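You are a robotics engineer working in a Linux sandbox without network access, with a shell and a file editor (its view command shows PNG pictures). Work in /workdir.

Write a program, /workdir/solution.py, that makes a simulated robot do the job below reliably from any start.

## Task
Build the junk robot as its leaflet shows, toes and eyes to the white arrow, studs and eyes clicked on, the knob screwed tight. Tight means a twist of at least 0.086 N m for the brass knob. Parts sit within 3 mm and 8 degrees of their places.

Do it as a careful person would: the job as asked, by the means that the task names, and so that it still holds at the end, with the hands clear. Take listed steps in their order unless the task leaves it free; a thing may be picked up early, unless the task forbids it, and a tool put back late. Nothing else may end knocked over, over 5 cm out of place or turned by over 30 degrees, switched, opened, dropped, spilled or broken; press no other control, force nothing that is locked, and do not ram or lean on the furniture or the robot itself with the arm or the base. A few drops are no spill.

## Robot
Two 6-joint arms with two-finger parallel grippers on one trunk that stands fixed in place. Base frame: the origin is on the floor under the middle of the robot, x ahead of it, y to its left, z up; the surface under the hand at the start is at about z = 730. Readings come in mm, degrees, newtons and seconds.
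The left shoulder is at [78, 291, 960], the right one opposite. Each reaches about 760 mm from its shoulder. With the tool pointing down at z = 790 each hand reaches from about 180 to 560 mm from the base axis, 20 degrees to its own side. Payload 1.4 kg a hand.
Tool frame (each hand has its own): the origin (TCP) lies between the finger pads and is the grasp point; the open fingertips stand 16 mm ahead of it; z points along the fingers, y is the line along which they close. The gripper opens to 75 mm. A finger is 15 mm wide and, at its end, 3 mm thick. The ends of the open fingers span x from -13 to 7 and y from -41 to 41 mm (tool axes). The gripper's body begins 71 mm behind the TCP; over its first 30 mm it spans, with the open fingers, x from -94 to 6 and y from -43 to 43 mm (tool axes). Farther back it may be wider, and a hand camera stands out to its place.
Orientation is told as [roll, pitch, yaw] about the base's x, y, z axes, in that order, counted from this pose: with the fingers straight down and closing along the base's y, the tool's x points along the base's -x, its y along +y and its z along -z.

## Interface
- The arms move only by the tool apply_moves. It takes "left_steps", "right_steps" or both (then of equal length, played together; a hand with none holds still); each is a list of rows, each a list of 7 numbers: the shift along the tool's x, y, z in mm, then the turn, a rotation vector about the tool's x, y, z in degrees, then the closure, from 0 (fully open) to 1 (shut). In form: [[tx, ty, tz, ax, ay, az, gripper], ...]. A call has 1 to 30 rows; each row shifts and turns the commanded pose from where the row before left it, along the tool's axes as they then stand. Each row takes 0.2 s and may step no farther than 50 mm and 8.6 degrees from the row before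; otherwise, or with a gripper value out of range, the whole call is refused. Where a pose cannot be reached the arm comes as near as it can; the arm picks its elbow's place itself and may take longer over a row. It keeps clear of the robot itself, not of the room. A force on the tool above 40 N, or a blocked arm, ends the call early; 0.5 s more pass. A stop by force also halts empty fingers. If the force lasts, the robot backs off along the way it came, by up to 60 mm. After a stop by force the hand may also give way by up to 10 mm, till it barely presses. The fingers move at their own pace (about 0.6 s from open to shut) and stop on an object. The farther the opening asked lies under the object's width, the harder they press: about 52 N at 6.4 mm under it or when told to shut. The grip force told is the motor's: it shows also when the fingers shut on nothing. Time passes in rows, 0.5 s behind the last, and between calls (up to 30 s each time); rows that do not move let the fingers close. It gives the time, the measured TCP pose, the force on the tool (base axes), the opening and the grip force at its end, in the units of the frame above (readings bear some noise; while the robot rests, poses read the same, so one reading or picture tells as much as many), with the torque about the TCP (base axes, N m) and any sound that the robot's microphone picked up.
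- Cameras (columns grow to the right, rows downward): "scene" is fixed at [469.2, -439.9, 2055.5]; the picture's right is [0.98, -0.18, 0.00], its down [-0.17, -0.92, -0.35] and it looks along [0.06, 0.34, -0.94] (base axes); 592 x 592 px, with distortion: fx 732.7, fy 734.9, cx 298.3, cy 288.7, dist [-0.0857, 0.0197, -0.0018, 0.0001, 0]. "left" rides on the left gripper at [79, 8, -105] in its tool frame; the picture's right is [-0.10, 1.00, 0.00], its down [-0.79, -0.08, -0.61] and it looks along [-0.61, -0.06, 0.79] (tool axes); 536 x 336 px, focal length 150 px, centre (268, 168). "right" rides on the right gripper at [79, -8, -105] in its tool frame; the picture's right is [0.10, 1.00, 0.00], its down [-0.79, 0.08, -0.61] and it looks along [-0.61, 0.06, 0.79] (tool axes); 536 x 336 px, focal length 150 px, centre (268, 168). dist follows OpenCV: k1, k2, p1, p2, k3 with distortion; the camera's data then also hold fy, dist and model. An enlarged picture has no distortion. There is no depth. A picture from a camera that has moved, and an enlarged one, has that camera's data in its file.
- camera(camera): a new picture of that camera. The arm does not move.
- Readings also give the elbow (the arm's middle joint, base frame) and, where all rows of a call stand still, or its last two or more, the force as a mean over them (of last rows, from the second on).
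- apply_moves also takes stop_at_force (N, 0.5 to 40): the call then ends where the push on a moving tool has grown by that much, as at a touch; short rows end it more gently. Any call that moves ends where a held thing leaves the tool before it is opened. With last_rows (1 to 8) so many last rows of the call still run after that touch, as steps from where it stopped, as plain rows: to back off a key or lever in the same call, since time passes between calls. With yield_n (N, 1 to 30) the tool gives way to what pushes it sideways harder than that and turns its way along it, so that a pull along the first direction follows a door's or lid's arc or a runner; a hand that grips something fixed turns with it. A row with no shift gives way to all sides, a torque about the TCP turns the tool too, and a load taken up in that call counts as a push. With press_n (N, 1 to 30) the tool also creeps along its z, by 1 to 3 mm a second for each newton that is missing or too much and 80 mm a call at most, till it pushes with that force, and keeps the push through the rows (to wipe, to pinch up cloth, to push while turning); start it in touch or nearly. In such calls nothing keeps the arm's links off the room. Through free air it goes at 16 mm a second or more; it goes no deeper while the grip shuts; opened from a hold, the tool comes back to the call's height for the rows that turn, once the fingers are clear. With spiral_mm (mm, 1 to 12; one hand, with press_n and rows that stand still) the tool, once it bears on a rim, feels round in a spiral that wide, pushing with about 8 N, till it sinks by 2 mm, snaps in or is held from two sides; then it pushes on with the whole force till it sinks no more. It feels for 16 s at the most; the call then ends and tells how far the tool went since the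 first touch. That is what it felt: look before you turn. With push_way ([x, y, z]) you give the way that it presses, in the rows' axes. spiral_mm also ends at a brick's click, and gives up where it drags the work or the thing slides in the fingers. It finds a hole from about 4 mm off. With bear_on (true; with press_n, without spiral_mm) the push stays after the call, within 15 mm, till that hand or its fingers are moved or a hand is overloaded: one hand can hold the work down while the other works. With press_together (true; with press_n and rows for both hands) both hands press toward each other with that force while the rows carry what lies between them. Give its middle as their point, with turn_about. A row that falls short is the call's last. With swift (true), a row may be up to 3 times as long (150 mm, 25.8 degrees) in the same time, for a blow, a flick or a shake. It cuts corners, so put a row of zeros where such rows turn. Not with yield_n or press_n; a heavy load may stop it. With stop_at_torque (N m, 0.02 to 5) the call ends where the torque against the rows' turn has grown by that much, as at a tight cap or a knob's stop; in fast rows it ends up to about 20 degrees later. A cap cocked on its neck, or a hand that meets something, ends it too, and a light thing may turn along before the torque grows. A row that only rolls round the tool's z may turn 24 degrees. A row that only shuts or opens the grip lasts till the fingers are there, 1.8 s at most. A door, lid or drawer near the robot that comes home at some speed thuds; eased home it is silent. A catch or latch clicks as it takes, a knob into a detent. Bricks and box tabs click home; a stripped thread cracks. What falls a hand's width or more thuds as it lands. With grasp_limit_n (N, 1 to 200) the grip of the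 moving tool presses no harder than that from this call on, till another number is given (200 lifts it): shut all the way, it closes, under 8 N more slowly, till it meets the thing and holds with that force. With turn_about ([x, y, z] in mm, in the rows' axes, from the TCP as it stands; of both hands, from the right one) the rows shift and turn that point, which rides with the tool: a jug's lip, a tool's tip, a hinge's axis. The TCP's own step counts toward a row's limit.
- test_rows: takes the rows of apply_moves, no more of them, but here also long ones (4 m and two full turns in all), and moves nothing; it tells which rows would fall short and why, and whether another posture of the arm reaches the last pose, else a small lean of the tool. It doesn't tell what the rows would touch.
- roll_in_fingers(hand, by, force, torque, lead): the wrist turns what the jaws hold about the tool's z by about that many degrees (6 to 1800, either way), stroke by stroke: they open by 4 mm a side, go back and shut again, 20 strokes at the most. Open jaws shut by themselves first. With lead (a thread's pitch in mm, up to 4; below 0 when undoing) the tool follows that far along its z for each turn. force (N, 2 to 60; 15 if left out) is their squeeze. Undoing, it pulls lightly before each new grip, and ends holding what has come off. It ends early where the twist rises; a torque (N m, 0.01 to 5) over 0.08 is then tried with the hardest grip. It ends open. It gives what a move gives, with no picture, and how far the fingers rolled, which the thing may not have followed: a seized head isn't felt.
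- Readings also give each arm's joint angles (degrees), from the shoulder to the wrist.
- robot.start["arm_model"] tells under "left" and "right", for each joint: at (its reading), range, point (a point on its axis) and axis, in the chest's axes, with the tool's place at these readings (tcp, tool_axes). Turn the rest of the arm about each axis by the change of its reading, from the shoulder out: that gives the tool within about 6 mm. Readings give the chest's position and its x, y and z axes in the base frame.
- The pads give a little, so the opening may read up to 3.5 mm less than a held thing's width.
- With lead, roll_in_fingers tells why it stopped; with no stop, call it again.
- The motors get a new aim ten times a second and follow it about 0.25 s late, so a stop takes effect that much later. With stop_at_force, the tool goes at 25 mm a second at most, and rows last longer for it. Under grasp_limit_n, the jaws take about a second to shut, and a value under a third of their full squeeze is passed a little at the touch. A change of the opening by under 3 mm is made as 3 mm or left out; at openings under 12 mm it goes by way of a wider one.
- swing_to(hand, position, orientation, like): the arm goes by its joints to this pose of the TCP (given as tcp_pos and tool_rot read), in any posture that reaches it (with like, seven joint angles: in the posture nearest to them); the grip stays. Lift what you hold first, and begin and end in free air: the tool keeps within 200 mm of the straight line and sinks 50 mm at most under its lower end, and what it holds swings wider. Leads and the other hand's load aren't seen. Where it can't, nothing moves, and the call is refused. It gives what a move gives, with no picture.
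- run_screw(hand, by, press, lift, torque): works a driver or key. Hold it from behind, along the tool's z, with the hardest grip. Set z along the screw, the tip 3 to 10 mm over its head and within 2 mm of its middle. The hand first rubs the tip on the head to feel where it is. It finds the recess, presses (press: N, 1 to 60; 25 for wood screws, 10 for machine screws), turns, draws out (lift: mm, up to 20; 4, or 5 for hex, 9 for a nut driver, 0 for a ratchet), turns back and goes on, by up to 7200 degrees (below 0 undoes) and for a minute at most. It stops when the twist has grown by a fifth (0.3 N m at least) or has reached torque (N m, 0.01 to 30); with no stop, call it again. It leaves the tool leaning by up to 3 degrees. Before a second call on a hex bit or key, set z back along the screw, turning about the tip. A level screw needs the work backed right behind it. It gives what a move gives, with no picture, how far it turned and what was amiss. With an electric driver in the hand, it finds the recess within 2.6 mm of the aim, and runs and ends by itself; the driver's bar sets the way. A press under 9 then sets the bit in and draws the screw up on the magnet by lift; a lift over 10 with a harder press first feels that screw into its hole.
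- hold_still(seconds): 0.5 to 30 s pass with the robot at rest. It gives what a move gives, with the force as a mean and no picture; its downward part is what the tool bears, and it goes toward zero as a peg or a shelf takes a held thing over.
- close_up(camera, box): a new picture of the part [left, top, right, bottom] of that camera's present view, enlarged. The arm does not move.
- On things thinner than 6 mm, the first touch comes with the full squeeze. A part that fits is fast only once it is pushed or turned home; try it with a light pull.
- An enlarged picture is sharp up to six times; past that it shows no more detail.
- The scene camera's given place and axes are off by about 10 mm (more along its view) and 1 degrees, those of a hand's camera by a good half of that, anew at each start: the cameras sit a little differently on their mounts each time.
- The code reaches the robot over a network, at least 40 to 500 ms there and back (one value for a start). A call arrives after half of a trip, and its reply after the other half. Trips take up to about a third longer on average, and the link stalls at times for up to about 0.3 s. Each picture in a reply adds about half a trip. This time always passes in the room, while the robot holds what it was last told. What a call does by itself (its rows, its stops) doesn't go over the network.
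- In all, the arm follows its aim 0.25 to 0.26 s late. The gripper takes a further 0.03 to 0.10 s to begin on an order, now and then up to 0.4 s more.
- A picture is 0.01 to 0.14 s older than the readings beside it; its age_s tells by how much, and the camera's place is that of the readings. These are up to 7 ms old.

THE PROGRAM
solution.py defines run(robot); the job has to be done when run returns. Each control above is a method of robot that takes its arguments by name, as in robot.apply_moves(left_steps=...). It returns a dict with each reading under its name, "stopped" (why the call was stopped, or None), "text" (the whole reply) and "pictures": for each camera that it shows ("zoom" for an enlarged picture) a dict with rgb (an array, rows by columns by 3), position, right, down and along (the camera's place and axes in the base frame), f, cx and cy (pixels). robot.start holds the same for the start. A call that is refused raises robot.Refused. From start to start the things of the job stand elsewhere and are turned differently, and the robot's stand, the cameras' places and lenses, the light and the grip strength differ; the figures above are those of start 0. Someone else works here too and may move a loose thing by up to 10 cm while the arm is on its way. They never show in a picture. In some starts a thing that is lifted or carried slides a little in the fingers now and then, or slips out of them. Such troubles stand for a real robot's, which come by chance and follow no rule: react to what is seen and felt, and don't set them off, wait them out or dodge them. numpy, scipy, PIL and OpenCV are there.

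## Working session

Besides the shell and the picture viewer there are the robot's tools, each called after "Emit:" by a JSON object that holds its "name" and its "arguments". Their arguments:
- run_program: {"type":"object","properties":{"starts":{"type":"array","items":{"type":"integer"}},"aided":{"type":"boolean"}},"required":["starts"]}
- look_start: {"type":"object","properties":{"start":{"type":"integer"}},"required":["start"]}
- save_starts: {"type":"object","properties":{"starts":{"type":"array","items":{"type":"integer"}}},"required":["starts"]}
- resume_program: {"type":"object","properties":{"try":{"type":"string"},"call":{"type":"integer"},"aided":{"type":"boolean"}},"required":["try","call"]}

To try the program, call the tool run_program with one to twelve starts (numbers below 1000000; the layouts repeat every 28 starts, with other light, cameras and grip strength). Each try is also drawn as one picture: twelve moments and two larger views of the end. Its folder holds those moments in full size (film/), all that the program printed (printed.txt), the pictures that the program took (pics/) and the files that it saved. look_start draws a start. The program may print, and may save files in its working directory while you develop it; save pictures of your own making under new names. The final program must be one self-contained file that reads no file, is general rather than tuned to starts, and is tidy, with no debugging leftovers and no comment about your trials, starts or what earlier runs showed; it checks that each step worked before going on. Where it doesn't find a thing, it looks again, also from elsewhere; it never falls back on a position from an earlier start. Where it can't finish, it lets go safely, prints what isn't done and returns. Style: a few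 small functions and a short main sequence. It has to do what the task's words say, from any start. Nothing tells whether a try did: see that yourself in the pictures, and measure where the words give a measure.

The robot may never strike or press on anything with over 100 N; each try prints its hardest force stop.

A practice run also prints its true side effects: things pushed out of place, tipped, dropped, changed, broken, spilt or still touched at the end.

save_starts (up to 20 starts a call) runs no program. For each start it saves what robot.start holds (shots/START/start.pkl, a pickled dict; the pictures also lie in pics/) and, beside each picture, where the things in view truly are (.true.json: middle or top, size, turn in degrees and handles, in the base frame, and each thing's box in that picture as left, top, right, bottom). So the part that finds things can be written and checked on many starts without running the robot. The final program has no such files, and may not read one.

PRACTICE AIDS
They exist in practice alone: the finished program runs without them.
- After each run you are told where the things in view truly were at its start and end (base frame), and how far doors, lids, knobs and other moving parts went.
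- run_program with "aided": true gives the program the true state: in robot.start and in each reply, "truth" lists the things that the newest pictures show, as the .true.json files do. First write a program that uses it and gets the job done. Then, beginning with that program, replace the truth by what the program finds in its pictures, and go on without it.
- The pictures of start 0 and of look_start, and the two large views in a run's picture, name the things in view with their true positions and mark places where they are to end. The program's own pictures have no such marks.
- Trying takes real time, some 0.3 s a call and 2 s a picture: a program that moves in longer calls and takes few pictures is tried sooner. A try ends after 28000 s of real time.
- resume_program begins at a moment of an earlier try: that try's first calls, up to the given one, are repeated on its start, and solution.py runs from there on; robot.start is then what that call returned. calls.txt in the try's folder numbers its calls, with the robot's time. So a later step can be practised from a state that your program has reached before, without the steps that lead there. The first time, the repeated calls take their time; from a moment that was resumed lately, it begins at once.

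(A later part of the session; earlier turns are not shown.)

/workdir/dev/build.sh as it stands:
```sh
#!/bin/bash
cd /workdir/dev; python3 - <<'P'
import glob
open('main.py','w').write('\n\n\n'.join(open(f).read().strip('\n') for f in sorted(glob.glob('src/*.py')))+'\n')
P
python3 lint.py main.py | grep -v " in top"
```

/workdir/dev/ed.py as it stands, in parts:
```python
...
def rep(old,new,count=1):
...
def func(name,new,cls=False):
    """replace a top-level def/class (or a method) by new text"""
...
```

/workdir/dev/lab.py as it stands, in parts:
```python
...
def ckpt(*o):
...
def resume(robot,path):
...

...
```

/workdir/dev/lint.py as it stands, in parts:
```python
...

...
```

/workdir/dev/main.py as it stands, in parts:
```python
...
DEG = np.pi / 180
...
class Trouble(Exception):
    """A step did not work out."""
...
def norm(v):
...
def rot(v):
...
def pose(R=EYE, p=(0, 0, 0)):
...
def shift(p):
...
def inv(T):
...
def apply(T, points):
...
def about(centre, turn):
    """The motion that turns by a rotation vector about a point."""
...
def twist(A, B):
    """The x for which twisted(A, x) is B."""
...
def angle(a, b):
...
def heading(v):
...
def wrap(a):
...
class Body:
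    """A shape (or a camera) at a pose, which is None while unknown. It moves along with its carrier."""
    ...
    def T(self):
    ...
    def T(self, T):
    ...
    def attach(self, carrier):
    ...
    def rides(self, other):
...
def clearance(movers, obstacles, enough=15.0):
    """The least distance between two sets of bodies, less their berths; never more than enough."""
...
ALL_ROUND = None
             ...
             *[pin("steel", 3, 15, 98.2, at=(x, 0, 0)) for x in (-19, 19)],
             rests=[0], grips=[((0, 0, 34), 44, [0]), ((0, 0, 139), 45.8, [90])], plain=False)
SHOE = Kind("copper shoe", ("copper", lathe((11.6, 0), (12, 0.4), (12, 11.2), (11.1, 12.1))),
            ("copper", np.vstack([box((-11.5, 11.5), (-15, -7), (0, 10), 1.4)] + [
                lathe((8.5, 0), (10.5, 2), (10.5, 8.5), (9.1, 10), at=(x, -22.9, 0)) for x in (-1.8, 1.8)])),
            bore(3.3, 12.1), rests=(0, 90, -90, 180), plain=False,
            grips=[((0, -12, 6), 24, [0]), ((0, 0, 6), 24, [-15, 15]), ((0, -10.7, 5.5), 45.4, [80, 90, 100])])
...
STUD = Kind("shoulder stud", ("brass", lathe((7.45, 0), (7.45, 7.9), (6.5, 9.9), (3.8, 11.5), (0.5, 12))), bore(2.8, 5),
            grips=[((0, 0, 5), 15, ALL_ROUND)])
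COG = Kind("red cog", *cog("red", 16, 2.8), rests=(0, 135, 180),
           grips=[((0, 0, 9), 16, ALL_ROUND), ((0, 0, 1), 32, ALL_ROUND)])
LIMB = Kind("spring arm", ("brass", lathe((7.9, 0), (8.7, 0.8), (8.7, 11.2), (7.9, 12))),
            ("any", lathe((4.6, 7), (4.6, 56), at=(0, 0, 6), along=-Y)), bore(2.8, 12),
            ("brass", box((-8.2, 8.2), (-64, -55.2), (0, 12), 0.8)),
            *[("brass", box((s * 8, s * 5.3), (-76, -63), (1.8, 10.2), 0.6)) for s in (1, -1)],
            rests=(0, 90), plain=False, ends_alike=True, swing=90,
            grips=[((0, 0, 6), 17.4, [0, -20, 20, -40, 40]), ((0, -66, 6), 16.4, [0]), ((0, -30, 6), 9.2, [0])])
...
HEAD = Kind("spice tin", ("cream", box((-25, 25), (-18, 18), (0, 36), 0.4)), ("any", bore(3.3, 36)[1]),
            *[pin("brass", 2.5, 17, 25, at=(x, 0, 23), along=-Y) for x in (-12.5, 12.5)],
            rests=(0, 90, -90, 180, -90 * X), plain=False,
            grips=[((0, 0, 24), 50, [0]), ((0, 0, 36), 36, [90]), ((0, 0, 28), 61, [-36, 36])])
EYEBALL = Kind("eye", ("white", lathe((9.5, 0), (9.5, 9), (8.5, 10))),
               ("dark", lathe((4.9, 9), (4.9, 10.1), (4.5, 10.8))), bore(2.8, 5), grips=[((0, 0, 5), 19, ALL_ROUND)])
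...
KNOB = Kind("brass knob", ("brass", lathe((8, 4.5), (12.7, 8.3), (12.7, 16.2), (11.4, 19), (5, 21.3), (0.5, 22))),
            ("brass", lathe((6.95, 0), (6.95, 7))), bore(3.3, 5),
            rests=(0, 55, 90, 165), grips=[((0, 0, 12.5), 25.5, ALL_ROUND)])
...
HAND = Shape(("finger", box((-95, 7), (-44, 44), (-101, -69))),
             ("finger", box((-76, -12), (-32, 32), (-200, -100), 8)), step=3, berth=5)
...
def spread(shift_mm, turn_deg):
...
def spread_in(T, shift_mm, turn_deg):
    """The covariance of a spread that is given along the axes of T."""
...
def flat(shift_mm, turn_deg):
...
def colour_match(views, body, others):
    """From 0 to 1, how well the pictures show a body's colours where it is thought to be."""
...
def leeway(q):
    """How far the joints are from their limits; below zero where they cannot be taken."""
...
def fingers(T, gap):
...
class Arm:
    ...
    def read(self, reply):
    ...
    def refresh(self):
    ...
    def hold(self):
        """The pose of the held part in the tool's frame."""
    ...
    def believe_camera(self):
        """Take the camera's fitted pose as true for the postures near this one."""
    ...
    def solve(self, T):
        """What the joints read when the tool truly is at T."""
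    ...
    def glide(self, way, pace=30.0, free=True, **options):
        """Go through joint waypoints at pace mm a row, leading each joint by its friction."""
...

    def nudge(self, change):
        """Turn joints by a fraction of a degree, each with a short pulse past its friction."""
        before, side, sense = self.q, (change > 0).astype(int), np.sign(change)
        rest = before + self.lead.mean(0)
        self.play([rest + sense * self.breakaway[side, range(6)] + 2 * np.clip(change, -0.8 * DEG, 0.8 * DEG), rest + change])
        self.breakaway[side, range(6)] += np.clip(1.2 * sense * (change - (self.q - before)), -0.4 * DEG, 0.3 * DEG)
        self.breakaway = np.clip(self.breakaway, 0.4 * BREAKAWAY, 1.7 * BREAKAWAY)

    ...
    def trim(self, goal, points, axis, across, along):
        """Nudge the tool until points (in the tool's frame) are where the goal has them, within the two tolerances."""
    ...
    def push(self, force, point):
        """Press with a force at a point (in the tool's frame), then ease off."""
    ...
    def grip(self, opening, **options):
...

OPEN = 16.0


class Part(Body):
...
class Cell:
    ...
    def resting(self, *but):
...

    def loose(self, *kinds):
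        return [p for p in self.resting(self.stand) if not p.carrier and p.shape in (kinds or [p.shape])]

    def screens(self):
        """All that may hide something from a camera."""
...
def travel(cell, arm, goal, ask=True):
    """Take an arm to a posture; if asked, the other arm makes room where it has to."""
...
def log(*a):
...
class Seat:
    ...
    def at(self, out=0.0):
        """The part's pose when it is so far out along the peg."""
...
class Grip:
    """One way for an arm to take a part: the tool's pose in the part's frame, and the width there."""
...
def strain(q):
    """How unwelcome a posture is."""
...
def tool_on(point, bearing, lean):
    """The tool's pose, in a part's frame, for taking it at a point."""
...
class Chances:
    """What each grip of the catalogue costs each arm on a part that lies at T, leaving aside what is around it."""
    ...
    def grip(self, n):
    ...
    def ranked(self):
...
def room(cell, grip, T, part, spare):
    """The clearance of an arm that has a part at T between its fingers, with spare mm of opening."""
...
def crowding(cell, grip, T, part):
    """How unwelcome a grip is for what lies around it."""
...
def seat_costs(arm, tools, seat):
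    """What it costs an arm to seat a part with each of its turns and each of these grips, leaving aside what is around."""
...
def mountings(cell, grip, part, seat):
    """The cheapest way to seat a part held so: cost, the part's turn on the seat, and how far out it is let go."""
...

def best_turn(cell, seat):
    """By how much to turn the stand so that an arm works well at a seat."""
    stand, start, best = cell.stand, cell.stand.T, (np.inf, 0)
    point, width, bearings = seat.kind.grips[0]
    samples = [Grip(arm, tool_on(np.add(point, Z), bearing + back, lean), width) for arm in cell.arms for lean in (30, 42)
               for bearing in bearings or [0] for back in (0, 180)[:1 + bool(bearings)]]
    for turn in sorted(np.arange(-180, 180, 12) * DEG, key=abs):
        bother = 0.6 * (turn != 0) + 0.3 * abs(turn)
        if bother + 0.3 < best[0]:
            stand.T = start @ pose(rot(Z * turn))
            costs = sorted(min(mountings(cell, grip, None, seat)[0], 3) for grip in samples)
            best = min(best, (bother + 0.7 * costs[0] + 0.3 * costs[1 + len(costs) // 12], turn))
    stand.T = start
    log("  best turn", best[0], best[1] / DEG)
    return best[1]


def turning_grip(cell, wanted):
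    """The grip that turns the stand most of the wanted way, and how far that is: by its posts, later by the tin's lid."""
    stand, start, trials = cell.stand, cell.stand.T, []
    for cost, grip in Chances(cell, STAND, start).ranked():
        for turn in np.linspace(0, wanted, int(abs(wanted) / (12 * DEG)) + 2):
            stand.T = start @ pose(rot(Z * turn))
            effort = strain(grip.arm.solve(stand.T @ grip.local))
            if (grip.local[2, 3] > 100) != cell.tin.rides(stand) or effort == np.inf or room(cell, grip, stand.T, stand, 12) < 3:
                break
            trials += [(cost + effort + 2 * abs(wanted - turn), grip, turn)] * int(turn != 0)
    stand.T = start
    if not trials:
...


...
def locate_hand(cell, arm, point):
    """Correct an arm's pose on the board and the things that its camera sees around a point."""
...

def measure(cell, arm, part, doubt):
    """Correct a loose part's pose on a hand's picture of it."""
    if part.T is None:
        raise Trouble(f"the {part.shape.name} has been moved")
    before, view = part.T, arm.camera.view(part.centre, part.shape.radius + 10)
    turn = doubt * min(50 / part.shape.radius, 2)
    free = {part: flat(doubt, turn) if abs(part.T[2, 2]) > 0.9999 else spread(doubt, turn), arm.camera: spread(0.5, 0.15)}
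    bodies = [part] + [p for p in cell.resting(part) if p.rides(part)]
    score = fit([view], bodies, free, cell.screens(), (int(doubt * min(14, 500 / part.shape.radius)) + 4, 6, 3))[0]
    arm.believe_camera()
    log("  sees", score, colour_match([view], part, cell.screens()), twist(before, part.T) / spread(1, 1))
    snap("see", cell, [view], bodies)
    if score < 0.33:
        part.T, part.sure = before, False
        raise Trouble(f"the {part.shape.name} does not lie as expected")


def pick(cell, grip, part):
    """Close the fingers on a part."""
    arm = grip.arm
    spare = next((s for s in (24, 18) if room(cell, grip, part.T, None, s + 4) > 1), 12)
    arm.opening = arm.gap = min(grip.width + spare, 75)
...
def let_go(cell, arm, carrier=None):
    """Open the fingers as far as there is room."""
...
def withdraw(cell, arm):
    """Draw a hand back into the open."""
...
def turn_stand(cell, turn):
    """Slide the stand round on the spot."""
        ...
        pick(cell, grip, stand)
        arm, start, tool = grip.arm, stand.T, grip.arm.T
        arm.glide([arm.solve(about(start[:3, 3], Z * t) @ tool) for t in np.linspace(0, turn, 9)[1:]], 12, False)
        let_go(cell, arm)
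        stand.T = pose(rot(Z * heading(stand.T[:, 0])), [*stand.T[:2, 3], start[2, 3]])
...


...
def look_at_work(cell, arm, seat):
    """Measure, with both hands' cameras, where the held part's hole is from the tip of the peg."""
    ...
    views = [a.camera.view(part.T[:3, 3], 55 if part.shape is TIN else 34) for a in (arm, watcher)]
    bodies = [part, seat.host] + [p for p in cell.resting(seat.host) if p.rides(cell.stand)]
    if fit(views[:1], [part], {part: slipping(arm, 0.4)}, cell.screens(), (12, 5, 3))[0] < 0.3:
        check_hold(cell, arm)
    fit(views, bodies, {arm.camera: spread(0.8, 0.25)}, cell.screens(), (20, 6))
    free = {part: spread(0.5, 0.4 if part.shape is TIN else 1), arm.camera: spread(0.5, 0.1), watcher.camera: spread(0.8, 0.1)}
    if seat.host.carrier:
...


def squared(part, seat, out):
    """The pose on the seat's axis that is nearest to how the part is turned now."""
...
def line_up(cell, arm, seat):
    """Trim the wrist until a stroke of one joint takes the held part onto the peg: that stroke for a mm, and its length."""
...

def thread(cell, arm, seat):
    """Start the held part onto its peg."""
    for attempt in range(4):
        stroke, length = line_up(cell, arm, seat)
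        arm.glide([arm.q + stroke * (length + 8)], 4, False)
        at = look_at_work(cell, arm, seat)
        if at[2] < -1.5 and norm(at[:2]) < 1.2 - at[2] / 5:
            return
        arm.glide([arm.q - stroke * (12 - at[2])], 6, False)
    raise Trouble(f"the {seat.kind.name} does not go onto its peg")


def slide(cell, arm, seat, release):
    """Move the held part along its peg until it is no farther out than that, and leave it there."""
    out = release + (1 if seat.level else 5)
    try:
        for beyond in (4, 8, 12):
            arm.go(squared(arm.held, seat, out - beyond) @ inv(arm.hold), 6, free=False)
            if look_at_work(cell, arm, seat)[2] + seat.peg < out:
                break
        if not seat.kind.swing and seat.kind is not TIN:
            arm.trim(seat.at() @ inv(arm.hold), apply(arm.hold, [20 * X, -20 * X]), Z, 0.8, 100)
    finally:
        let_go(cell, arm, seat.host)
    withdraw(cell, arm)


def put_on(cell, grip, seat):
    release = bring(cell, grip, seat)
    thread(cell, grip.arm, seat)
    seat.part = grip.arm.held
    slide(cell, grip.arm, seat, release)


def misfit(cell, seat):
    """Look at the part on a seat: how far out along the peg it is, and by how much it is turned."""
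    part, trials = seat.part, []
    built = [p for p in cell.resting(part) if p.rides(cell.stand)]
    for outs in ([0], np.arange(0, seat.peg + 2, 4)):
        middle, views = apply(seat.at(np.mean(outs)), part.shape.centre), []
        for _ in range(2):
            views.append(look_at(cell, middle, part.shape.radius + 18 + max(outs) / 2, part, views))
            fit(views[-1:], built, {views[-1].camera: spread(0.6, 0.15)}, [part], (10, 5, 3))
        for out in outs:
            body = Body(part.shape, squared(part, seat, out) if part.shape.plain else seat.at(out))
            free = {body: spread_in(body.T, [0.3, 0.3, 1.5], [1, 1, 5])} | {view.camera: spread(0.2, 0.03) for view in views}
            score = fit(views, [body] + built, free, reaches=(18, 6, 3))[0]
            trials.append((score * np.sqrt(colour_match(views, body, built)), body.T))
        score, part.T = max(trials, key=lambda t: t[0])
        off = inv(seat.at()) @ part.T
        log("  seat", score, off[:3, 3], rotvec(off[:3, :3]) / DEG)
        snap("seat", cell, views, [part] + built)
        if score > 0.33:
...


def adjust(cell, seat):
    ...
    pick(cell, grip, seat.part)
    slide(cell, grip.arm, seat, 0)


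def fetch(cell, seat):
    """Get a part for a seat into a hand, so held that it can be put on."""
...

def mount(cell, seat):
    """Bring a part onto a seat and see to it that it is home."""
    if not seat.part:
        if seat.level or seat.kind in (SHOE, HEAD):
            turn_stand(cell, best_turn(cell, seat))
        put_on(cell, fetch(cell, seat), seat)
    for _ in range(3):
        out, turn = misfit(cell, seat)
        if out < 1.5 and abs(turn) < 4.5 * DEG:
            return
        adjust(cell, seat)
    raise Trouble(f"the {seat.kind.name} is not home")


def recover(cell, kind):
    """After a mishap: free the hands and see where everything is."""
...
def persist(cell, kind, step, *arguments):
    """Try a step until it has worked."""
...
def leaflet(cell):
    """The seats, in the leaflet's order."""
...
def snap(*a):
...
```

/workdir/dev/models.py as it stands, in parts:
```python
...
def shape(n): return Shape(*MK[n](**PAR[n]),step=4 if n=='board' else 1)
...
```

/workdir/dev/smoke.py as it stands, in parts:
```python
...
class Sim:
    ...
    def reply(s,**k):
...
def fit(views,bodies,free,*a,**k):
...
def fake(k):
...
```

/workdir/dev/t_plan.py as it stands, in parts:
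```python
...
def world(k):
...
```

View /tmp/m.png

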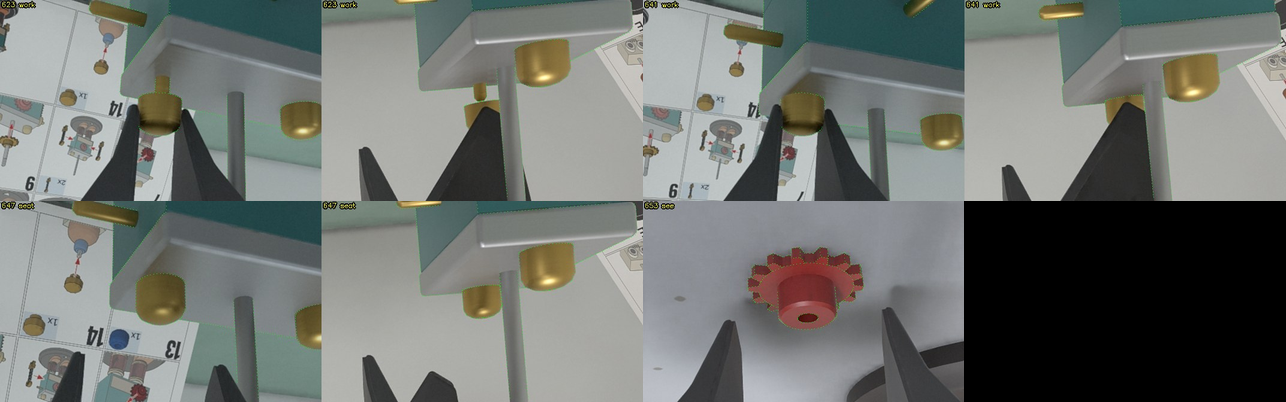

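```bash
cd /workdir/dev
cat t_plan.py; grep -E "gone|take|Trouble|:" ../runs/022_start0/printed.txt | cut -c1-120; python3 mv.py 024_start0 618 624
```

```text
from lab import *
class Fake:
    def __init__(s,k): s.start=pickle.load(open(f'../shots/{k}/start.pkl','rb'))
LOG=[];main.log=lambda *a:LOG.append(a)
def world(k):
  cell=Cell(Fake(k));find_board(cell)
  for t in json.load(open(glob.glob(f'../shots/{k}/**/*scene*.true.json',recursive=True)[0]))['things']:
    p=next(p for p in cell.parts if p.T is None and p.shape.name==t['name'].replace(' cotton',''));R=rot(Z*t['yaw']*DEG);c=np.array(t['centre'])
    if p.shape is not HEAD:
        l=apply(inv(cell.board.T),c);n=(abs(l[:2])-[250,165]).argmax();R=rot(np.cross(Z,cell.board.T[:3,n]*np.sign(l[n]))*t['tilt']*DEG)@R
    p.T=pose(R,c-R@p.shape.centre);settle(cell,p,c+Z*1000)
  for p in cell.parts:
    while p.T is None:
        T=cell.board.T@shift(RANDOM.uniform([-235,-150,0],[235,150,0]))
        if clearance([Body(p.shape,T)],cell.resting())>14: p.T=T
  for p in cell.parts: p.sure=True
  return cell
if __name__=='__main__':
 for k in eval(sys.argv[1]):
  cell=world(k);st=cell.stand;t0=time.process_time();print('start',k,end=': ')
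  def turn(w):
    while abs(w)>.05:
        g,t=turning_grip(cell,w);st.T=st.T@pose(rot(Z*t));w-=t;print(f'<{g.arm.side[0]}{t/DEG:.0f}>',end='')
  w=wrap(heading(cell.arms[1].shoulder-st.centre)-heading(-st.T[:,1]));turn(w*(abs(w)>.3))
  for s in leaflet(cell):
    print(s.kind.name.split()[-1],end='')
    try:
      if s.kind in(SHOE,HEAD) or s.local[2,2]<.5: turn(best_turn(cell,s))
      for n in range(5):
        part,g,T=next_move(cell,s)
        if g is None:
            d=best_drag(cell,part)
            if not d: raise Trouble('no drag')
            part.T=d[2]@inv(d[1])@part.T;settle(cell,part,part.centre+Z*1000);print(f'({d[0].side[0]}{norm(d[2][:3,3]-d[1][:3,3]):.0f})',end='');continue
        print(f'[{g.arm.side[0]}{angle(g.local[:3,2],-Z)/DEG*np.sign(-g.local[2,0]):.0f}',end=']' if T is not None else f' {LOG[-1][1]:.1f}]')
        if T is None: break
        part.T=T;part.regrips+=1
      else: print('FAIL',end='')
    except Trouble as e: print('FAIL',e,end='');part=next(p for p in cell.parts if p.shape is s.kind and not p.carrier)
    part.T=s.at();part.attach(s.host);print(end=' ',flush=True)
  print('cpu %.0f'%(time.process_time()-t0))
#99 take copper shoe right lean 30.0 [309.58  -7.33 748.15]
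#138 take copper shoe left lean 0.0 [345.47  74.48 748.15]
#158 take copper shoe right lean 37.5 [302.27  78.49 748.15]
#225 take red reel left lean 22.5 [388.72 -66.15 758.1 ]
#285 take red reel right lean 37.5 [609.95 -76.7  758.1 ]
#331 take china bead left lean 22.5 [ 331.29 -117.37  737.1 ]
#383 take china bead left lean 30.0 [ 438.95 -125.19  749.1 ]
#445 take tea tin left lean 0.0 [408.76 259.34 824.2 ]
#464 take tea tin left lean 37.5 [332.73 100.15 824.2 ]
621 r G 10 want [0.   2.08 0.   0.   0.   0.  ] miss [-0.   -0.63 -0.18 -0.09  0.13 -0.01] lag [ 0.11  2.39 -0.18 -0.23 -0.34  0.01] [-6.7 -3.3 -0.8]
```

```bash
cd /workdir/dev; cat > /tmp/e.py <<'E'
from ed import *
func('catalogue','''
def catalogue(kind):
    """All grips on a kind of part: tool poses, widths, and a number shared by those that differ only by its symmetry."""
    def closes_freely(T):
        return clearance(fingers(T, width + 1) + [Body(HAND, T)], part, 1) > 0 and clearance(fingers(T, width + 8), part, 3) > 2.2

    entries, part = [], [Body(kind, np.eye(4))]
    for point, width, bearings in kind.grips:
        for bearing in [0] if bearings is ALL_ROUND else np.r_[bearings, np.add(bearings, 180)]:
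            for lean in np.arange(-180, 180, 7.5):
                tool = next(filter(closes_freely, (shift(Z * up) @ tool_on(point, bearing, lean) for up in np.arange(0, 4, 0.7))), None)
                spins = () if tool is None else np.arange(0, 360, 15) * DEG if bearings is ALL_ROUND else [0]
                entries += [(pose(rot(Z * spin)) @ tool, width, len(entries) + n * (not kind.plain))
                            for n, spin in enumerate(spins)]
    return [np.array(column) for column in zip(*entries)]
''')
E
PYTHONPATH=. python3 /tmp/e.py; ./build.sh; cat > t_yaw.py <<'E'
from t_plan import *
np.set_printoptions(precision=1,suppress=True,linewidth=220)
for k in eval(sys.argv[1]):
    cell=world(k);seats=leaflet(cell);st=cell.stand;T0=st.T;print(k,st.centre)
    rows=[]
    for n,s in enumerate(seats):
        if s.level or n in(1,13):
            tools,w,sorts=catalogue(s.kind);i=np.unique(sorts,return_index=True)[1];i=i[(tools[i,2,2]<-.55)&(tools[i,2,0]<0.01)&(w[i]==w[0])]
            row=[]
            for yaw in range(-120,41,10):
                st.T=pose(rot(Z*yaw*DEG),T0[:3,3])
                c=sorted((c,j,a.side) for a in cell.arms for c,j in zip(seat_costs(a,tools[i],s).min(0),i))[:10]
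                b=min((mountings(cell,Grip(cell.arms[a=='right'],tools[j],w[j]),None,s)[0],a) for _,j,a in c)
                row.append(f'{b[0]:.1f}{b[1][0]}')
            print(f'{s.kind.name[-4:]:5}',*row)
        p=cell.loose(s.kind)[0];p.T=s.at();p.attach(s.host)
print('yaw  ',*[f'{y:4}' for y in range(-120,41,10)])
E
time python3 t_yaw.py "[0,4,5]"
```

```text
0 [527.   32.  791.1]
shoe  0.2l 0.2l 0.2l 0.2l 0.2l 0.2r 0.2r 0.2r 0.2r 0.2r 0.2r 0.3r 0.4r 0.5l 0.5l 0.5l 0.4l
 cog  0.6r 0.9r 1.4r 2.2r 2.1l 1.3l 0.8l 0.5l 0.4l 0.5l 0.8l 1.4r 0.9r 0.6r 0.4r 0.4r 0.7r
 arm  infl infl infl infl infl 2.3l 1.1r 0.8r 0.7r 0.8r infr 1.3r 2.4r 2.3l 1.5l infl 0.6l
 arm  0.7l 1.2l 1.4r 1.5r 0.8r 0.6r 0.7r 1.1r infr infr infr infr infl infl infl infl infl
 tin  0.2l 0.2l 0.2l 0.3l 0.4r 0.3r 0.3r 0.3r 0.3r 0.4r 0.4r 1.3r infl 0.5l 0.4l 0.3l 0.2l
eye   infl infl infl infl infl 1.9l 0.9l 0.5l 0.4l 0.4l 0.8l infl 1.4r 0.7r 0.5r 0.4r 0.8r
eye   infl infl infl infl infl infl infl infl infl infl infl infl infl infl infl infl infl
4 [437.  185.  791.1]
shoe  0.3l 0.3l 0.3l 0.3l 0.3l 0.3l 0.3l 0.3l 0.3r 0.3r 0.3r 0.3r 0.4r 0.5r 0.8l 0.8l 0.8l
 cog  0.6r 0.6r 0.9r infl infl infl 1.3l 0.7l 0.4l 0.3l 0.3l 0.5l 0.8l 1.2r 0.8r 0.6r 0.4r
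 arm  infl infl infl 0.7l infl infl infl infl infr infr 0.7r 1.0r infr infr infl infl infl
 arm  0.5l 0.5l 0.7l 1.1l 1.2r infr 0.8r 0.8r 1.0r infr infr infr infr infr infl infl infl
 tin  0.1l 0.1l 0.1l 0.1l 0.1l 0.1l 0.2l 0.3l 0.4r 0.5r 0.6r infl infl 0.5l 0.3l 0.2l 0.1l
eye   infl infl infl infl infl infl 1.6l 0.9l 0.6l 0.4l 0.4l 0.5l 0.9l 2.0l 1.2r 0.6r 0.5r
eye   infl infl infl infl infl infl infl infl infl infl infl infl infl infl infl infl infl
5 [436.  101.  791.1]
shoe  0.2l 0.2l 0.2l 0.2l 0.3l 0.2r 0.2r 0.2r 0.2r 0.2r 0.2r 0.2r 0.2r 0.3r 0.4r 0.6r 0.5l
 cog  0.4r 0.6r 1.2r infl infl 1.4l 0.7l 0.4l 0.3l 0.3l 0.5l 0.9l 1.6l 1.0r 0.6r 0.4r 0.4r
 arm  infl infl infl infl infl infl infr 1.1r 0.7r 0.6r 0.7r infr infr infl infl infl infl
 arm  0.5l 0.8l 1.2l 1.7r infr infr 0.6r 0.6r 0.8r infr infr infr infr infl infl infl infl
 tin  0.1l 0.1l 0.1l 0.1l 0.2l 0.2l 0.2r 0.2r 0.2r 0.2r 0.2r 0.3r 0.5r 0.3l 0.2l 0.1l 0.1l
eye   infl infl infl infl infl 1.6l 0.9l 0.6l 0.4l 0.4l 0.5l 0.9l infl 1.5r 0.8r 0.5r 0.4r
eye   infl infl infl infl infl infl infl infl infl infl infl infl infl infl infl infl infl
yaw   -120 -110 -100  -90  -80  -70  -60  -50  -40  -30  -20  -10    0   10   20   30   40
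real	1m8.705s
user	1m7.219s
sys	0m0.047s
```

```bash
cd /workdir/dev; cat > /tmp/t.py <<'E'
from t_plan import *
cell=world(5);seats=leaflet(cell);st=cell.stand;st.T=pose(rot(Z*-30*DEG),st.T[:3,3])
for s in seats[:15]: p=cell.loose(s.kind)[0];p.T=s.at();p.attach(s.host)
s=seats[15];a=cell.arms[0]
tools,w,sorts=catalogue(s.kind);i=np.unique(sorts,return_index=True)[1]
for j in i:
    l=angle(tools[j,:3,2],-Z)/DEG*np.sign(-tools[j,2,0])
    if abs(l)>46 or round(l)%15: continue
    g=Grip(a,tools[j],w[j]);c=seat_costs(a,g.local,s)[:,0]
    print(round(l),mountings(cell,g,None,s)[0],[f'{c[n]:.1f}/{room(cell,g,s.at()@s.turns[n][0],None,6):.1f}' for n in range(len(c)) if c[n]<9])
E
PYTHONPATH=. python3 /tmp/t.py
```

```text
Traceback (most recent call last):
  File "/tmp/t.py", line 1, in <module>
    from t_plan import *
  File "/workdir/dev/t_plan.py", line 1, in <module>
    from lab import *
  File "/workdir/dev/lab.py", line 2, in <module>
    from dv import *
  File "/workdir/dev/dv.py", line 5, in <module>
    import main
  File "/workdir/dev/main.py", line 5, in <module>
    import cv2
ModuleNotFoundError: No module named 'cv2'
```

```bash
cd /workdir/dev; cp /tmp/t.py t_.py; python3 t_.py
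```

```text
-45 inf ['0.9/-1.2']
-30 inf []
-15 inf []
0 inf []
15 inf []
30 inf ['1.2/-1.7', '0.4/-0.2', '0.7/-0.5']
45 inf ['0.7/-1.7', '0.4/-2.2', '0.4/-1.0', '0.5/-0.1', '0.7/-0.5', '1.3/-0.3']
```

```bash
cd /workdir/dev; cat > t_.py <<'E'
from t_plan import *
for k in (0,4,5):
  cell=world(k);seats=leaflet(cell);st=cell.stand
  s=seats[-1]
  for x in seats: p=cell.loose(x.kind)[0];p.T=x.at();p.attach(x.host)
  for a in cell.arms:
    o=[]
    for lean in (-90,-75,-60,-45,15,22,30,37,45,52,60,67,75,90):
        g=Grip(a,tool_on(np.array([0,0,12.5]),0,lean),25.5)
        ok=[leeway(a.solve(T@g.local))>2*DEG and room(cell,g,T,p,14)>3 for T in (s.at()@pose(rot(Z*t*DEG)) for t in range(0,360,5))]
        o.append(f'{lean}:{sum(ok)*5}')
    print(k,a.side,round(norm((st.centre-a.shoulder)[:2])),*o)
E
python3 t_.py
```

```text
0 left 538 -90:0 -75:5 -60:5 -45:15 15:0 22:0 30:0 37:85 45:105 52:125 60:130 67:135 75:135 90:120
0 right 573 -90:0 -75:0 -60:0 -45:0 15:0 22:0 30:0 37:5 45:80 52:100 60:115 67:125 75:135 90:125
4 left 394 -90:0 -75:25 -60:45 -45:50 15:125 22:145 30:155 37:155 45:155 52:155 60:145 67:145 75:145 90:105
4 right 614 -90:0 -75:0 -60:0 -45:0 15:0 22:0 30:0 37:0 45:0 52:65 60:95 67:105 75:120 90:125
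5 left 425 -90:0 -75:10 -60:35 -45:40 15:90 22:130 30:140 37:150 45:150 52:150 60:150 67:145 75:140 90:110
5 right 550 -90:0 -75:10 -60:10 -45:10 15:0 22:0 30:0 37:70 45:100 52:115 60:125 67:130 75:140 90:120
```

```bash
cd /workdir/dev; cat > e_.py <<'E'
from ed import *
rep('''grips=[((0, 0, 34), 44, [0]), ((0, 0, 139), 45.8, [90])]''','''grips=[((0, 0, 141), 45.8, [90])]''')
func('best_turn','''
def best_turn(cell, seat):
    """By how much to turn the stand so that an arm works well at a seat."""
    stand, start, best = cell.stand, cell.stand.T, (np.inf, 0)
    tools, widths, sorts = catalogue(seat.kind)
    usual = [n for n in np.unique(sorts, return_index=True)[1] if tools[n, 2, 2] < -0.65 and widths[n] == widths[0]]
    grips = [Grip(arm, tools[n], widths[n]) for arm in cell.arms for n in usual]
    for turn in sorted(np.arange(-180, 180, 10) * DEG, key=abs):
        bother = 0.7 * (turn != 0) + 0.25 * abs(turn)
        if bother + 0.3 < best[0]:
            stand.T = start @ pose(rot(Z * turn))
            order = np.argsort(np.concatenate([seat_costs(arm, tools[usual], seat).min(0) for arm in cell.arms]))
            costs = sorted(min(mountings(cell, grips[n], None, seat)[0], 3) for n in order[:2 + len(grips) // 12])
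            best = min(best, (bother + 0.7 * costs[0] + 0.3 * costs[len(costs) // 2], turn))
    stand.T = start
    log("  best turn", best[0], best[1] / DEG)
    return best[1]
''')
func('turning_grip','''
def free_turn(cell, grip, part, wanted):
    """How much of a wanted turn about its own axis a grip can give a part."""
    start, reached = part.T, 0
    for turn in np.linspace(0, wanted, int(abs(wanted) / (8 * DEG)) + 2):
        part.T = start @ pose(rot(Z * turn))
        if leeway(grip.arm.solve(part.T @ grip.local)) < 3 * DEG or room(cell, grip, part.T, part, 14) < 2.5:
            break
        reached = turn
    part.T = start
    return reached


def turning_grip(cell, part, wanted):
    """The grip that turns a part most of the wanted way, and how far that is."""
    trials = [(cost + 3 * abs(wanted - turn), grip, turn) for cost, grip in Chances(cell, part.shape, part.T).ranked()
              if (turn := free_turn(cell, grip, part, wanted))]
    if not trials:
        raise Trouble(f"no grip turns the {part.shape.name}")
    return min(trials, key=lambda t: t[0])[1:]
''')
rep('for x in (-12.5, 12.5)],\n            *[Seat','for x in (12.5, -12.5)],\n            *[Seat')
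rep('turning_grip(cell, wanted)','turning_grip(cell, stand, wanted)')
rep('''        arm, start, tool = grip.arm, stand.T, grip.arm.T
        arm.glide([arm.solve(about(start[:3, 3], Z * t) @ tool) for t in np.linspace(0, turn, 9)[1:]], 12, False)
''','''        arm, start = grip.arm, stand.T
        arm.circle(start[:3, 3], turn, 12)
''')
rep('''    def nudge(self, change):''','''    def circle(self, centre, turn, pace, sink=0.0):
        """Swing the tool round the upright line through a point."""
        poses = [shift(-Z * sink) @ about(centre, Z * t) @ self.T for t in np.linspace(0, turn, int(abs(turn) * 4) + 2)]
        return self.glide([self.solve(T) for T in poses[1:]], pace, free=False)

    def nudge(self, change):''')
E
python3 e_.py; ./build.sh
python3 - <<'E'
s=open('t_plan.py').read()
s=s.replace("turning_grip(cell,w)","turning_grip(cell,st,w)").replace("  w=wrap(heading(cell.arms[1].shoulder-st.centre)-heading(-st.T[:,1]));turn(w*(abs(w)>.3))\n","").replace("s.kind in(SHOE,HEAD) or s.local[2,2]<.5","s.level")
open('t_plan.py','w').write(s)
E
(python3 t_plan.py "range(0,7)" > /tmp/a.txt &  python3 t_plan.py "range(7,14)" > /tmp/b.txt; wait); cat /tmp/a.txt /tmp/b.txt
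```

```text
start 0: shoe[r30 0.5] shoe[l0][r38 0.6] reel[l23 0.2] reel[r38 0.4] bead[l-157 0.5] bead[l30 0.5] tin[l-30 1.5] stud[l23 0.5] stud[r38 0.9] cog[l30 0.6] arm[r38 1.1] arm(r85)(r25)(r25)(r26)(r25)FAIL cog[l38 0.4] tin[r53 1.1] eye[l30 1.0] eye[l38 1.1] dome[l38 0.7] bead[l38 0.6] knob[r45 0.6] cpu 53
start 1: shoe[l23 0.4] shoe[l15][l-8 0.7] reel[l8 0.2] reel[l15 0.2] bead[l8 0.2] bead[l23 0.4] tin[l30 0.8] stud[l15 0.4] stud[r38 0.8] cog[l23 0.7] arm[r38][r45 1.9] arm[r45][r45 1.9] cog[l30 0.3] tin[r45 0.7] eye[l23 0.9] eye[l45 1.3] dome[l23 0.5] bead[l53 0.6] knob[l38 0.4] cpu 45
start 2: shoe[l23 0.4] shoe[r8][l-8 0.8] reel[l8 0.2] reel[r30 0.3] bead[l8 0.2] bead[l8 0.2] tin[l23 0.3] stud[l15 0.5] stud[l-15 0.9] cog[l23 0.6] arm[r45][r-8][r53 1.7] arm(r25)[r45][r45 1.8] cog[l23 0.2] tin[r45 0.6] eye[l23 1.0] eye[l38 1.3] dome[l23 0.5] bead[l23 0.3] knob[l23 0.2] cpu 40
start 3: shoe[l23 0.5] shoe[r45 0.8] reel[l15 0.2] reel[l23 0.2] bead[l8 0.2] bead[r45 0.8] tin[l23 0.2] stud[l15 0.5] studFAIL no drag cog[l23 0.7] arm[r38][r53 2.0] arm(r81)[l53][r45 1.8] cog[l30 0.2] tin[l53 1.2] eye[l23 1.1] eyeFAIL no grip turns the iron stand dome[l23 0.5] bead[l30 0.4] knob[l30 0.3] cpu 43
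start 4: shoe[l8 0.9] shoe[l23 1.6] reel[l8 0.2] reel[l8 0.2] bead[l8 0.2] bead[l30 0.5] tin[l15 0.3] stud[l-30 1.0] stud[l45 1.0] cog<l30>[r45 1.2] arm[l23][l53 2.4] arm[r45][l38 1.5] cog[l23 0.2] tin[l45 0.7] eye[r-23 1.2] eye<l23>FAIL no grip turns the iron stand dome[l23 0.5] bead[l23 0.5] knob[l23 0.2] cpu 42
start 5: shoe[l23 0.9] shoe[l0 1.1] reel[l8 0.2] reel[l15 0.2] bead[r30 0.5] bead[l127 1.4] tin[l23 0.3] stud[l15 0.4] stud[l8 0.7] cog<l-30>[l30 0.5] arm[r53 1.0] arm[r45 2.3] cog[r38 0.5] tin[l30 0.6] eye[l30 0.9] eye[l38 1.1] dome[l23 0.5] bead[l23 0.3] knob[l23 0.3] cpu 37
start 6: shoe[l23 0.5] shoe[l38 1.3] reel[l15 0.2] reel[l53 1.1] bead[l15 0.3] bead[l15 0.3] tin[l23 0.4] stud[l38 1.0] stud[r53 1.2] cog[l-23 1.2] arm<l-110>(l35)(r30)(l28)(r26)[l45]FAIL arm<l80>(l78)[l53][r38 2.2] cog[l30 0.3] tinFAIL no drag eye[l45 1.2] eyeFAIL no grip turns the iron stand dome[l30 0.5] bead[l30 0.5] knob[l30 0.3] cpu 49
start 7: shoe[l15 1.0] shoe(l26)FAIL no drag reel[l8 0.2] reel[r30 0.3] bead[l8 0.2] bead[l8 0.2] tin[l23 0.3] stud[l15 0.4] stud[l45 1.5] cog[l23 0.6] arm[r45 2.3] arm[r45][r45 1.4] cog[l23 0.2] tin[r45 0.7] eye[r45][l23 0.9] eye[r45][l30 1.1] dome[l23 0.6] bead[l30 0.5] knob[l38 0.6] cpu 52
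start 8: shoe[r38 1.0] shoe[r0][l-8 0.7] reel[l8 0.2] reel[l23 0.2] bead[r30 0.5] bead[l-60 2.0] tin[l23 0.2] stud[l15 0.4] stud[l-30 1.0] cog[l23 0.5] arm[r45 1.6] arm(r67)(r25)(r26)(r26)(r25)FAIL cog[l23 0.2] tin[r45 0.7] eye[l23 0.9] eye[l-30 1.2] dome[l23 0.5] bead[l23 0.4] knob[l23 0.3] cpu 51
start 9: shoe[r0][l23 0.5] shoe[r-38][l38 0.8] reel[l8 0.2] reel[l127 1.1] bead[l8 0.2] bead[l8 0.2] tin[l23 0.3] stud[l15 0.4] stud[r38 0.8] cog[l23 0.7] arm[r15][r53 1.6] arm[r45 1.8] cog[l23 0.2] tin[r45 0.8] eye[l23 0.9] eye[l30 1.1] dome[l23 0.5] bead[l23 0.4] knob[r45 0.6] cpu 41
start 10: shoe[r30 0.6] shoe[l-38 1.4] reel[l8 0.2] reel[l23 0.2] bead[l8 0.2] bead[r30 1.2] tin[l23 0.2] stud[l15 0.4] stud[r38 0.8] cog[l23 0.5] arm[r45][l0][r53 1.5] arm(r32)(r25)(r25)(r26)(r26)FAIL cog[l23 0.2] tin[r45 0.7] eye[l38 1.1] eye[l45 1.3] dome[l23 0.5] bead[l23 0.4] knob[l23 0.4] cpu 44
start 11: shoe[r23][l23 0.5] shoe[r-45][r38 0.7] reel[l8 0.2] reel[l15 0.2] bead[l0 0.2] bead[r30 0.5] tin[l23 0.7] stud[l15 0.4] stud[r38 0.8] cog[l23 0.5] arm[r45][l-23 3.3] arm[r45 3.6] cog[l23 0.3] tin[l23 0.6] eye[l23 1.0] eyeFAIL no drag dome[l23 0.7] bead[l-30 0.8] knob[l23 0.2] cpu 52
start 12: shoe[l8 0.9] shoe[l8 1.0] reel[l8 0.2] reel[l38 0.5] bead[l8 0.2] bead[l30 0.5] tin[l23 0.3] stud[l23 0.6] stud[l8 0.7] cog<r-20>[r38 0.7] arm[l53 1.7] arm(r73)(r25)(r25)(r25)(l25)FAIL cog[l23 0.2] tin[r45][l30 0.4] eye[r38 1.1] eye[l0][r30 1.0] dome[l23 0.5] bead[l23 0.5] knob[l23 0.2] cpu 42
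start 13: shoe[l23 0.5] shoe[l38 0.9] reel[l8 0.2] reel[l8 0.2] bead[l0 0.2] bead[l38 0.7] tin[l15 0.3] stud[l0 0.4] stud[l-8 1.1] cog[l23 0.7] armFAIL no drag arm(l25)(l25)(r28)(l26)FAIL no drag cog[l38 0.5] tin[l23 0.7] eye[l23 1.2] eyeFAIL no grip turns the iron stand dome[l23 0.5] bead[l23 0.9] knob[l30 0.3] cpu 45
```

```bash
cd /workdir/dev; cat > e_.py <<'E'
from ed import *
rep('''    def loose(self, *kinds):''','''    def built(self, *but):
        return [p for p in self.resting(*but) if p.rides(self.stand)]

    def loose(self, *kinds):''')
func('measure','''
def measure(cell, arm, part, doubt):
    """Correct a resting part's pose, and the hand's own, on the hand's picture of it."""
    if part.T is None:
        raise Trouble(f"the {part.shape.name} has been moved")
    before, turn, bodies = part.T, doubt * min(50 / part.shape.radius, 2), [part]
    free = {part: flat(doubt, turn) if abs(part.T[2, 2]) > 0.9999 else spread(doubt, turn), arm.camera: spread(0.5, 0.15)}
    if part.carrier:
        free = {part: spread_in(part.T, [0.1, 0.1, 0.7], [0.1, 0.1, 0.01 if part.shape.plain else turn]),
                arm.camera: spread(1.2, 0.3)}
    if part.rides(cell.stand):
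        bodies += cell.built(part)
    view = arm.camera.view(part.centre + 40 * Z * (part is cell.stand), part.shape.radius + 10 + 15 * (len(bodies) > 1))
    score = fit([view], bodies, free, cell.screens(), (int(doubt * min(14, 500 / part.shape.radius)) + 4, 6, 3))[0]
    arm.believe_camera()
    log("  sees", score, colour_match([view], part, cell.screens()), twist(before, part.T) / spread(1, 1))
    snap("see", cell, [view], bodies)
    if score < 0.33:
        part.T, part.sure = before, False
        raise Trouble(f"the {part.shape.name} does not lie as expected")
''')
func('pick','''
def reach_for(cell, grip, part):
    """Bring the open fingers round a part."""
    arm = grip.arm
    spare = next((s for s in (24, 18) if room(cell, grip, part.T, None, s + 4) > 1), 12)
    arm.opening = arm.gap = min(grip.width + spare, 75)
    travel(cell, arm, arm.solve(shift(Z * 25) @ part.T @ grip.local))
    locate_hand(cell, arm, part.centre)
    for height, doubt in ((7, 2.0), (0, 0.7)):
        measure(cell, arm, part, doubt)
        arm.go(shift(Z * height) @ part.T @ grip.local, 10, free=height > 0)
    arm.trim(part.T @ grip.local, [Z * 12], Z, 1.2, 0.9)


def pick(cell, grip, part):
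    """Take hold of a part."""
    arm = grip.arm
    reach_for(cell, grip, part)
    arm.grip(0, grasp_limit_n=FIRM)
    log("  gap", arm.gap, grip.width, arm.force)
    if abs(arm.gap - grip.width) > 4.5:
        raise Trouble(f"the {part.shape.name} is not between the fingers")
    arm.held = part
    part.attach(arm.camera)
    part.T = shift(-arm.T[:3, 1] * (arm.hold @ grip.local)[1, 3]) @ part.T
''')
rep('''OPEN = 16.0
''','''OPEN = 16.0
FIRM, LIGHT = 200, 8
''')
rep('''    bodies = [part, seat.host] + [p for p in cell.resting(seat.host) if p.rides(cell.stand)]
''','''    bodies = [part, seat.host] + cell.built(seat.host)
''')
rep('''    fit(views, bodies, {arm.camera: spread(0.8, 0.25)}, cell.screens(), (20, 6))
''','''    swivel = {cell.head: flat(0.01, 8)} if seat.host is cell.head else {}
    fit(views, bodies, {arm.camera: spread(0.8, 0.25)} | swivel, cell.screens(), (35, 12, 6) if swivel else (20, 6))
''')
rep('''    built = [p for p in cell.resting(part) if p.rides(cell.stand)]
''','''    built = cell.built(part)
''')
func('thread','''
def thread(cell, arm, seat):
    """Start the held part onto its peg."""
    for attempt in range(4):
        stroke, length = line_up(cell, arm, seat)
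        for length in (length + 8, 8):
            arm.glide([arm.q + stroke * length], 4, False)
            at = look_at_work(cell, arm, seat)
            if norm(at[:2]) > 1.2 + abs(at[2]) / 5:
                break
            if at[2] < (-1.5 if seat.kind is not KNOB else 0.3):
                return
        arm.glide([arm.q - stroke * (12 - at[2])], 6, False)
    raise Trouble(f"the {seat.kind.name} does not go onto its peg")
''')
func('slide','''
def slide(cell, arm, seat, release):
    """Move the held part along its peg until it is about so far out."""
    out = release + (1 if seat.level else 5)
    for beyond in (4, 8, 12):
        if apply(inv(seat.at()), arm.held.T[:3, 3])[2] > out:
            arm.go(squared(arm.held, seat, out - beyond) @ inv(arm.hold), 6, free=False)
            look_at_work(cell, arm, seat)
    if seat.kind in (SHOE, HEAD):
        arm.trim(seat.at() @ inv(arm.hold), apply(arm.hold, [20 * X, -20 * X]), Z, 0.8, 100)


def clicked(reply):
    return any(sound in str(reply.get("heard")) for sound in ("snap", "click"))


def drive_home(cell, arm, seat, release):
    """Work the held part down its peg as its kind needs it, and leave it there."""
    try:
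        if seat.kind is STUD:
            any(clicked(arm.push(-Z * force, arm.hold[:3, 3])) for force in (24, 34))
        elif seat.kind is KNOB:
            for wanted in (70 * DEG, -150 * DEG):
                arm.circle(arm.held.T[:3, 3], free_turn(cell, Grip(arm, inv(arm.hold), arm.gap), arm.held, wanted), 20, 6)
                look_at_work(cell, arm, seat)
        else:
            slide(cell, arm, seat, release + 1.5 * (seat.kind is EYEBALL))
    finally:
        let_go(cell, arm, seat.host)
    withdraw(cell, arm)


def pinch(cell, seat):
    """Click an eye home by squeezing it and the head between the fingers."""
    head, middle = cell.head, apply(seat.local, -12 * Z)
    grips = [Grip(arm, tool_on(middle, bearing, lean), 49) for arm in cell.arms for bearing in (90, 270) for lean in range(-90, 91, 5)]
    costs = [strain(grip.arm.solve(shift(Z * 25) @ head.T @ grip.local)) for grip in grips]
    costs = [cost + (crowding(cell, grip, head.T, head) if cost < np.inf else 0) for cost, grip in zip(costs, grips)]
    if min(costs) == np.inf:
        raise Trouble("no hand can pinch the eye")
    grip = grips[np.argmin(costs)]
    reach_for(cell, grip, head)
    grip.arm.grip(0, grasp_limit_n=FIRM)
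    log("  pinch", grip.arm.side, min(costs), grip.arm.gap)
    grip.arm.grip(66)
    withdraw(cell, grip.arm)


def screw(cell, seat):
    """Run the knob down stroke by stroke, and on until the light grip slips on it."""
    knob, tight = seat.part, 0
    grip, turn = turning_grip(cell, knob, -130 * DEG)
    arm = grip.arm
    reach_for(cell, grip, knob)
    for _ in range(60):
        arm.grip(0, grasp_limit_n=LIGHT)
        arm.circle(knob.T[:3, 3], turn, 25, 4)
        arm.grip(grip.width + 16)
        arm.glide([arm.solve(knob.T @ pose(rot(Z * t)) @ grip.local) for t in np.linspace(turn, 0, 9)[1:]])
        measure(cell, arm, knob, 1.0)
        tight += (inv(seat.at()) @ knob.T)[2, 3] < 0.4
        if tight == 3:
            break
        arm.trim(knob.T @ grip.local, [Z * 12], Z, 1.5, 2)
    withdraw(cell, arm)
''')
rep('''    slide(cell, grip.arm, seat, release)''','''    drive_home(cell, grip.arm, seat, release)''')
rep('''    slide(cell, grip.arm, seat, 0)''','''    drive_home(cell, grip.arm, seat, 0)''')
func('mount','''
def mount(cell, seat):
    """Bring a part onto a seat and see to it that it is home."""
    if not seat.part:
        if seat.kind in (COG, LIMB):
            turn_stand(cell, best_turn(cell, seat))
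        put_on(cell, fetch(cell, seat), seat)
    for _ in range(4):
        out, turn = misfit(cell, seat)
        if out < (0.7 if seat.kind in (STUD, EYEBALL, KNOB) else 1.6) and abs(turn) < 4.5 * DEG:
            return
        {EYEBALL: pinch, KNOB: screw}.get(seat.kind, adjust)(cell, seat)
    raise Trouble(f"the {seat.kind.name} is not home")
''')
E
python3 e_.py; ./build.sh
cat > exp1.py <<'E'
from lab import *
def screw(cell, seat):
    knob=seat.part;ckpt(cell,SEATS)
    grip, turn = turning_grip(cell, knob, -130 * DEG);arm = grip.arm;log('arc',arm.side,turn/DEG)
    reach_for(cell, grip, knob);tight=0;keep=main.log;main.log=lambda *a:0
    for n in range(50):
        F=[8,8,8,8,12,18,26,36,52][tight]
        r0=arm.grip(0, grasp_limit_n=F);g=arm.gap
        r=arm.circle(knob.T[:3, 3], turn, 25, 4);f=arm.force
        arm.grip(grip.width + 16)
        if n<2:
            b=arm.bias;T=arm.T;measure(cell,arm,knob,2.0);log('end',twist(T,arm.T)/spread(1,1));arm.bias=b;arm.refresh()
        arm.glide([arm.solve(knob.T @ pose(rot(Z * t)) @ grip.local) for t in np.linspace(turn, 0, 9)[1:]])
        T=arm.T;measure(cell, arm, knob, 1.0);out=(inv(seat.at()) @ knob.T)[2, 3]
        log('stroke',n,F,r0[arm.side+'_grasp_force'],g,'out',out,r[arm.side+'_moment'][2],f,twist(T,arm.T)[:3])
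        tight += out < 0.4
        if tight==1: ckpt(cell,SEATS)
        if tight == 9: break
        arm.trim(knob.T @ grip.local, [Z * 12], Z, 1.5, 2)
    withdraw(cell, arm);misfit(cell,seat);1/0
def go(cell,seats,which):
    global SEATS;SEATS=seats;main.screw=screw
    for n in which:
        try: persist(cell,seats[n].kind,mount,seats[n])
        except (Trouble,TypeError) as t: print('SKIP',t);recover(cell,None)
        ckpt(cell,seats)
E
cat > t_.py <<'E'
from smoke import *
import exp1
cell=fake(1);seats=leaflet(cell)
for s in seats[:7]: s.part=p=cell.loose(s.kind)[0];p.T=s.at();p.attach(s.host)
for s in seats[7:10]+seats[12:15]: put_on(cell,fetch(cell,s),s);s.part.T=s.at()
pinch(cell,s)
s=seats[-1];put_on(cell,fetch(cell,s),s);s.part.T=s.at();screw(cell,s);exp1.SEATS=seats;exp1.screw(cell,s)
E
timeout 550 python3 t_.py 2>&1 | tail -22 | cut -c1-160
```

```text
#301   sees 0.9 0.97 [0. 0. 0. 0. 0. 0.]
#302   trim 0 [-0.  0.  0.]
#307 end [0. 0. 0. 0. 0. 0.]
#309 stroke 0 8 0 25.34 out 0.0 0 [0 0 0] [0. 0. 0.]
== ckpt 309 clock 0 cpu 26 real 25
#314 end [0. 0. 0. 0. 0. 0.]
#316 stroke 1 8 0 25.34 out 0.0 0 [0 0 0] [0. 0. 0.]
#322 stroke 2 8 0 25.34 out 0.0 0 [0 0 0] [0. 0. 0.]
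#328 stroke 3 8 0 25.34 out 0.0 0 [0 0 0] [0. 0. 0.]
#334 stroke 4 12 0 25.34 out 0.0 0 [0 0 0] [0. 0. 0.]
#340 stroke 5 18 0 25.34 out 0.0 0 [0 0 0] [0. 0. 0.]
#346 stroke 6 26 0 25.34 out 0.0 0 [0 0 0] [0. 0. 0.]
#352 stroke 7 36 0 25.34 out 0.0 0 [0 0 0] [0. 0. 0.]
#358 stroke 8 52 0 25.34 out 0.0 0 [0 0 0] [0. 0. 0.]
Traceback (most recent call last):
  File "/workdir/dev/t_.py", line 7, in <module>
    s=seats[-1];put_on(cell,fetch(cell,s),s);s.part.T=s.at();screw(cell,s);exp1.SEATS=seats;exp1.screw(cell,s)
                                                                                            ~~~~~~~~~~^^^^^^^^
  File "/workdir/dev/exp1.py", line 20, in screw
    withdraw(cell, arm);misfit(cell,seat);1/0
                                          ~^~
ZeroDivisionError: division by zero
```

```bash
cd /workdir/dev; python3 - <<'E'
s=open('exp1.py').read()
s=s[:s.index('def go(')]+'''def go(cell,seats,which):
    global SEATS;SEATS=seats;main.screw=screw;d=main.drag;N=[]
    def drag(*a):
        N.append(1)
        if len(N)>2: raise Trouble('enough drags')
        d(*a)
    main.drag=drag
    for n in which:
      for k in range(2):
        try: mount(cell,seats[n]);break
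        except (Trouble,TypeError) as t: print('TROUBLE',t);recover(cell,seats[n].kind)
      ckpt(cell,seats)
'''
open('exp1.py','w').write(s)
E
cat > ../solution.py <<'E'
import sys; sys.path.insert(0,'/workdir/dev')
from lab import *
import exp1
def run(robot):
  try:
    cell,seats=resume(robot,'022_start0/ck512.pkl')
    exp1.go(cell,seats,range(9,20))
  except Exception: traceback.print_exc(limit=-3,file=sys.stdout)
E
```

```text
(no output)
```

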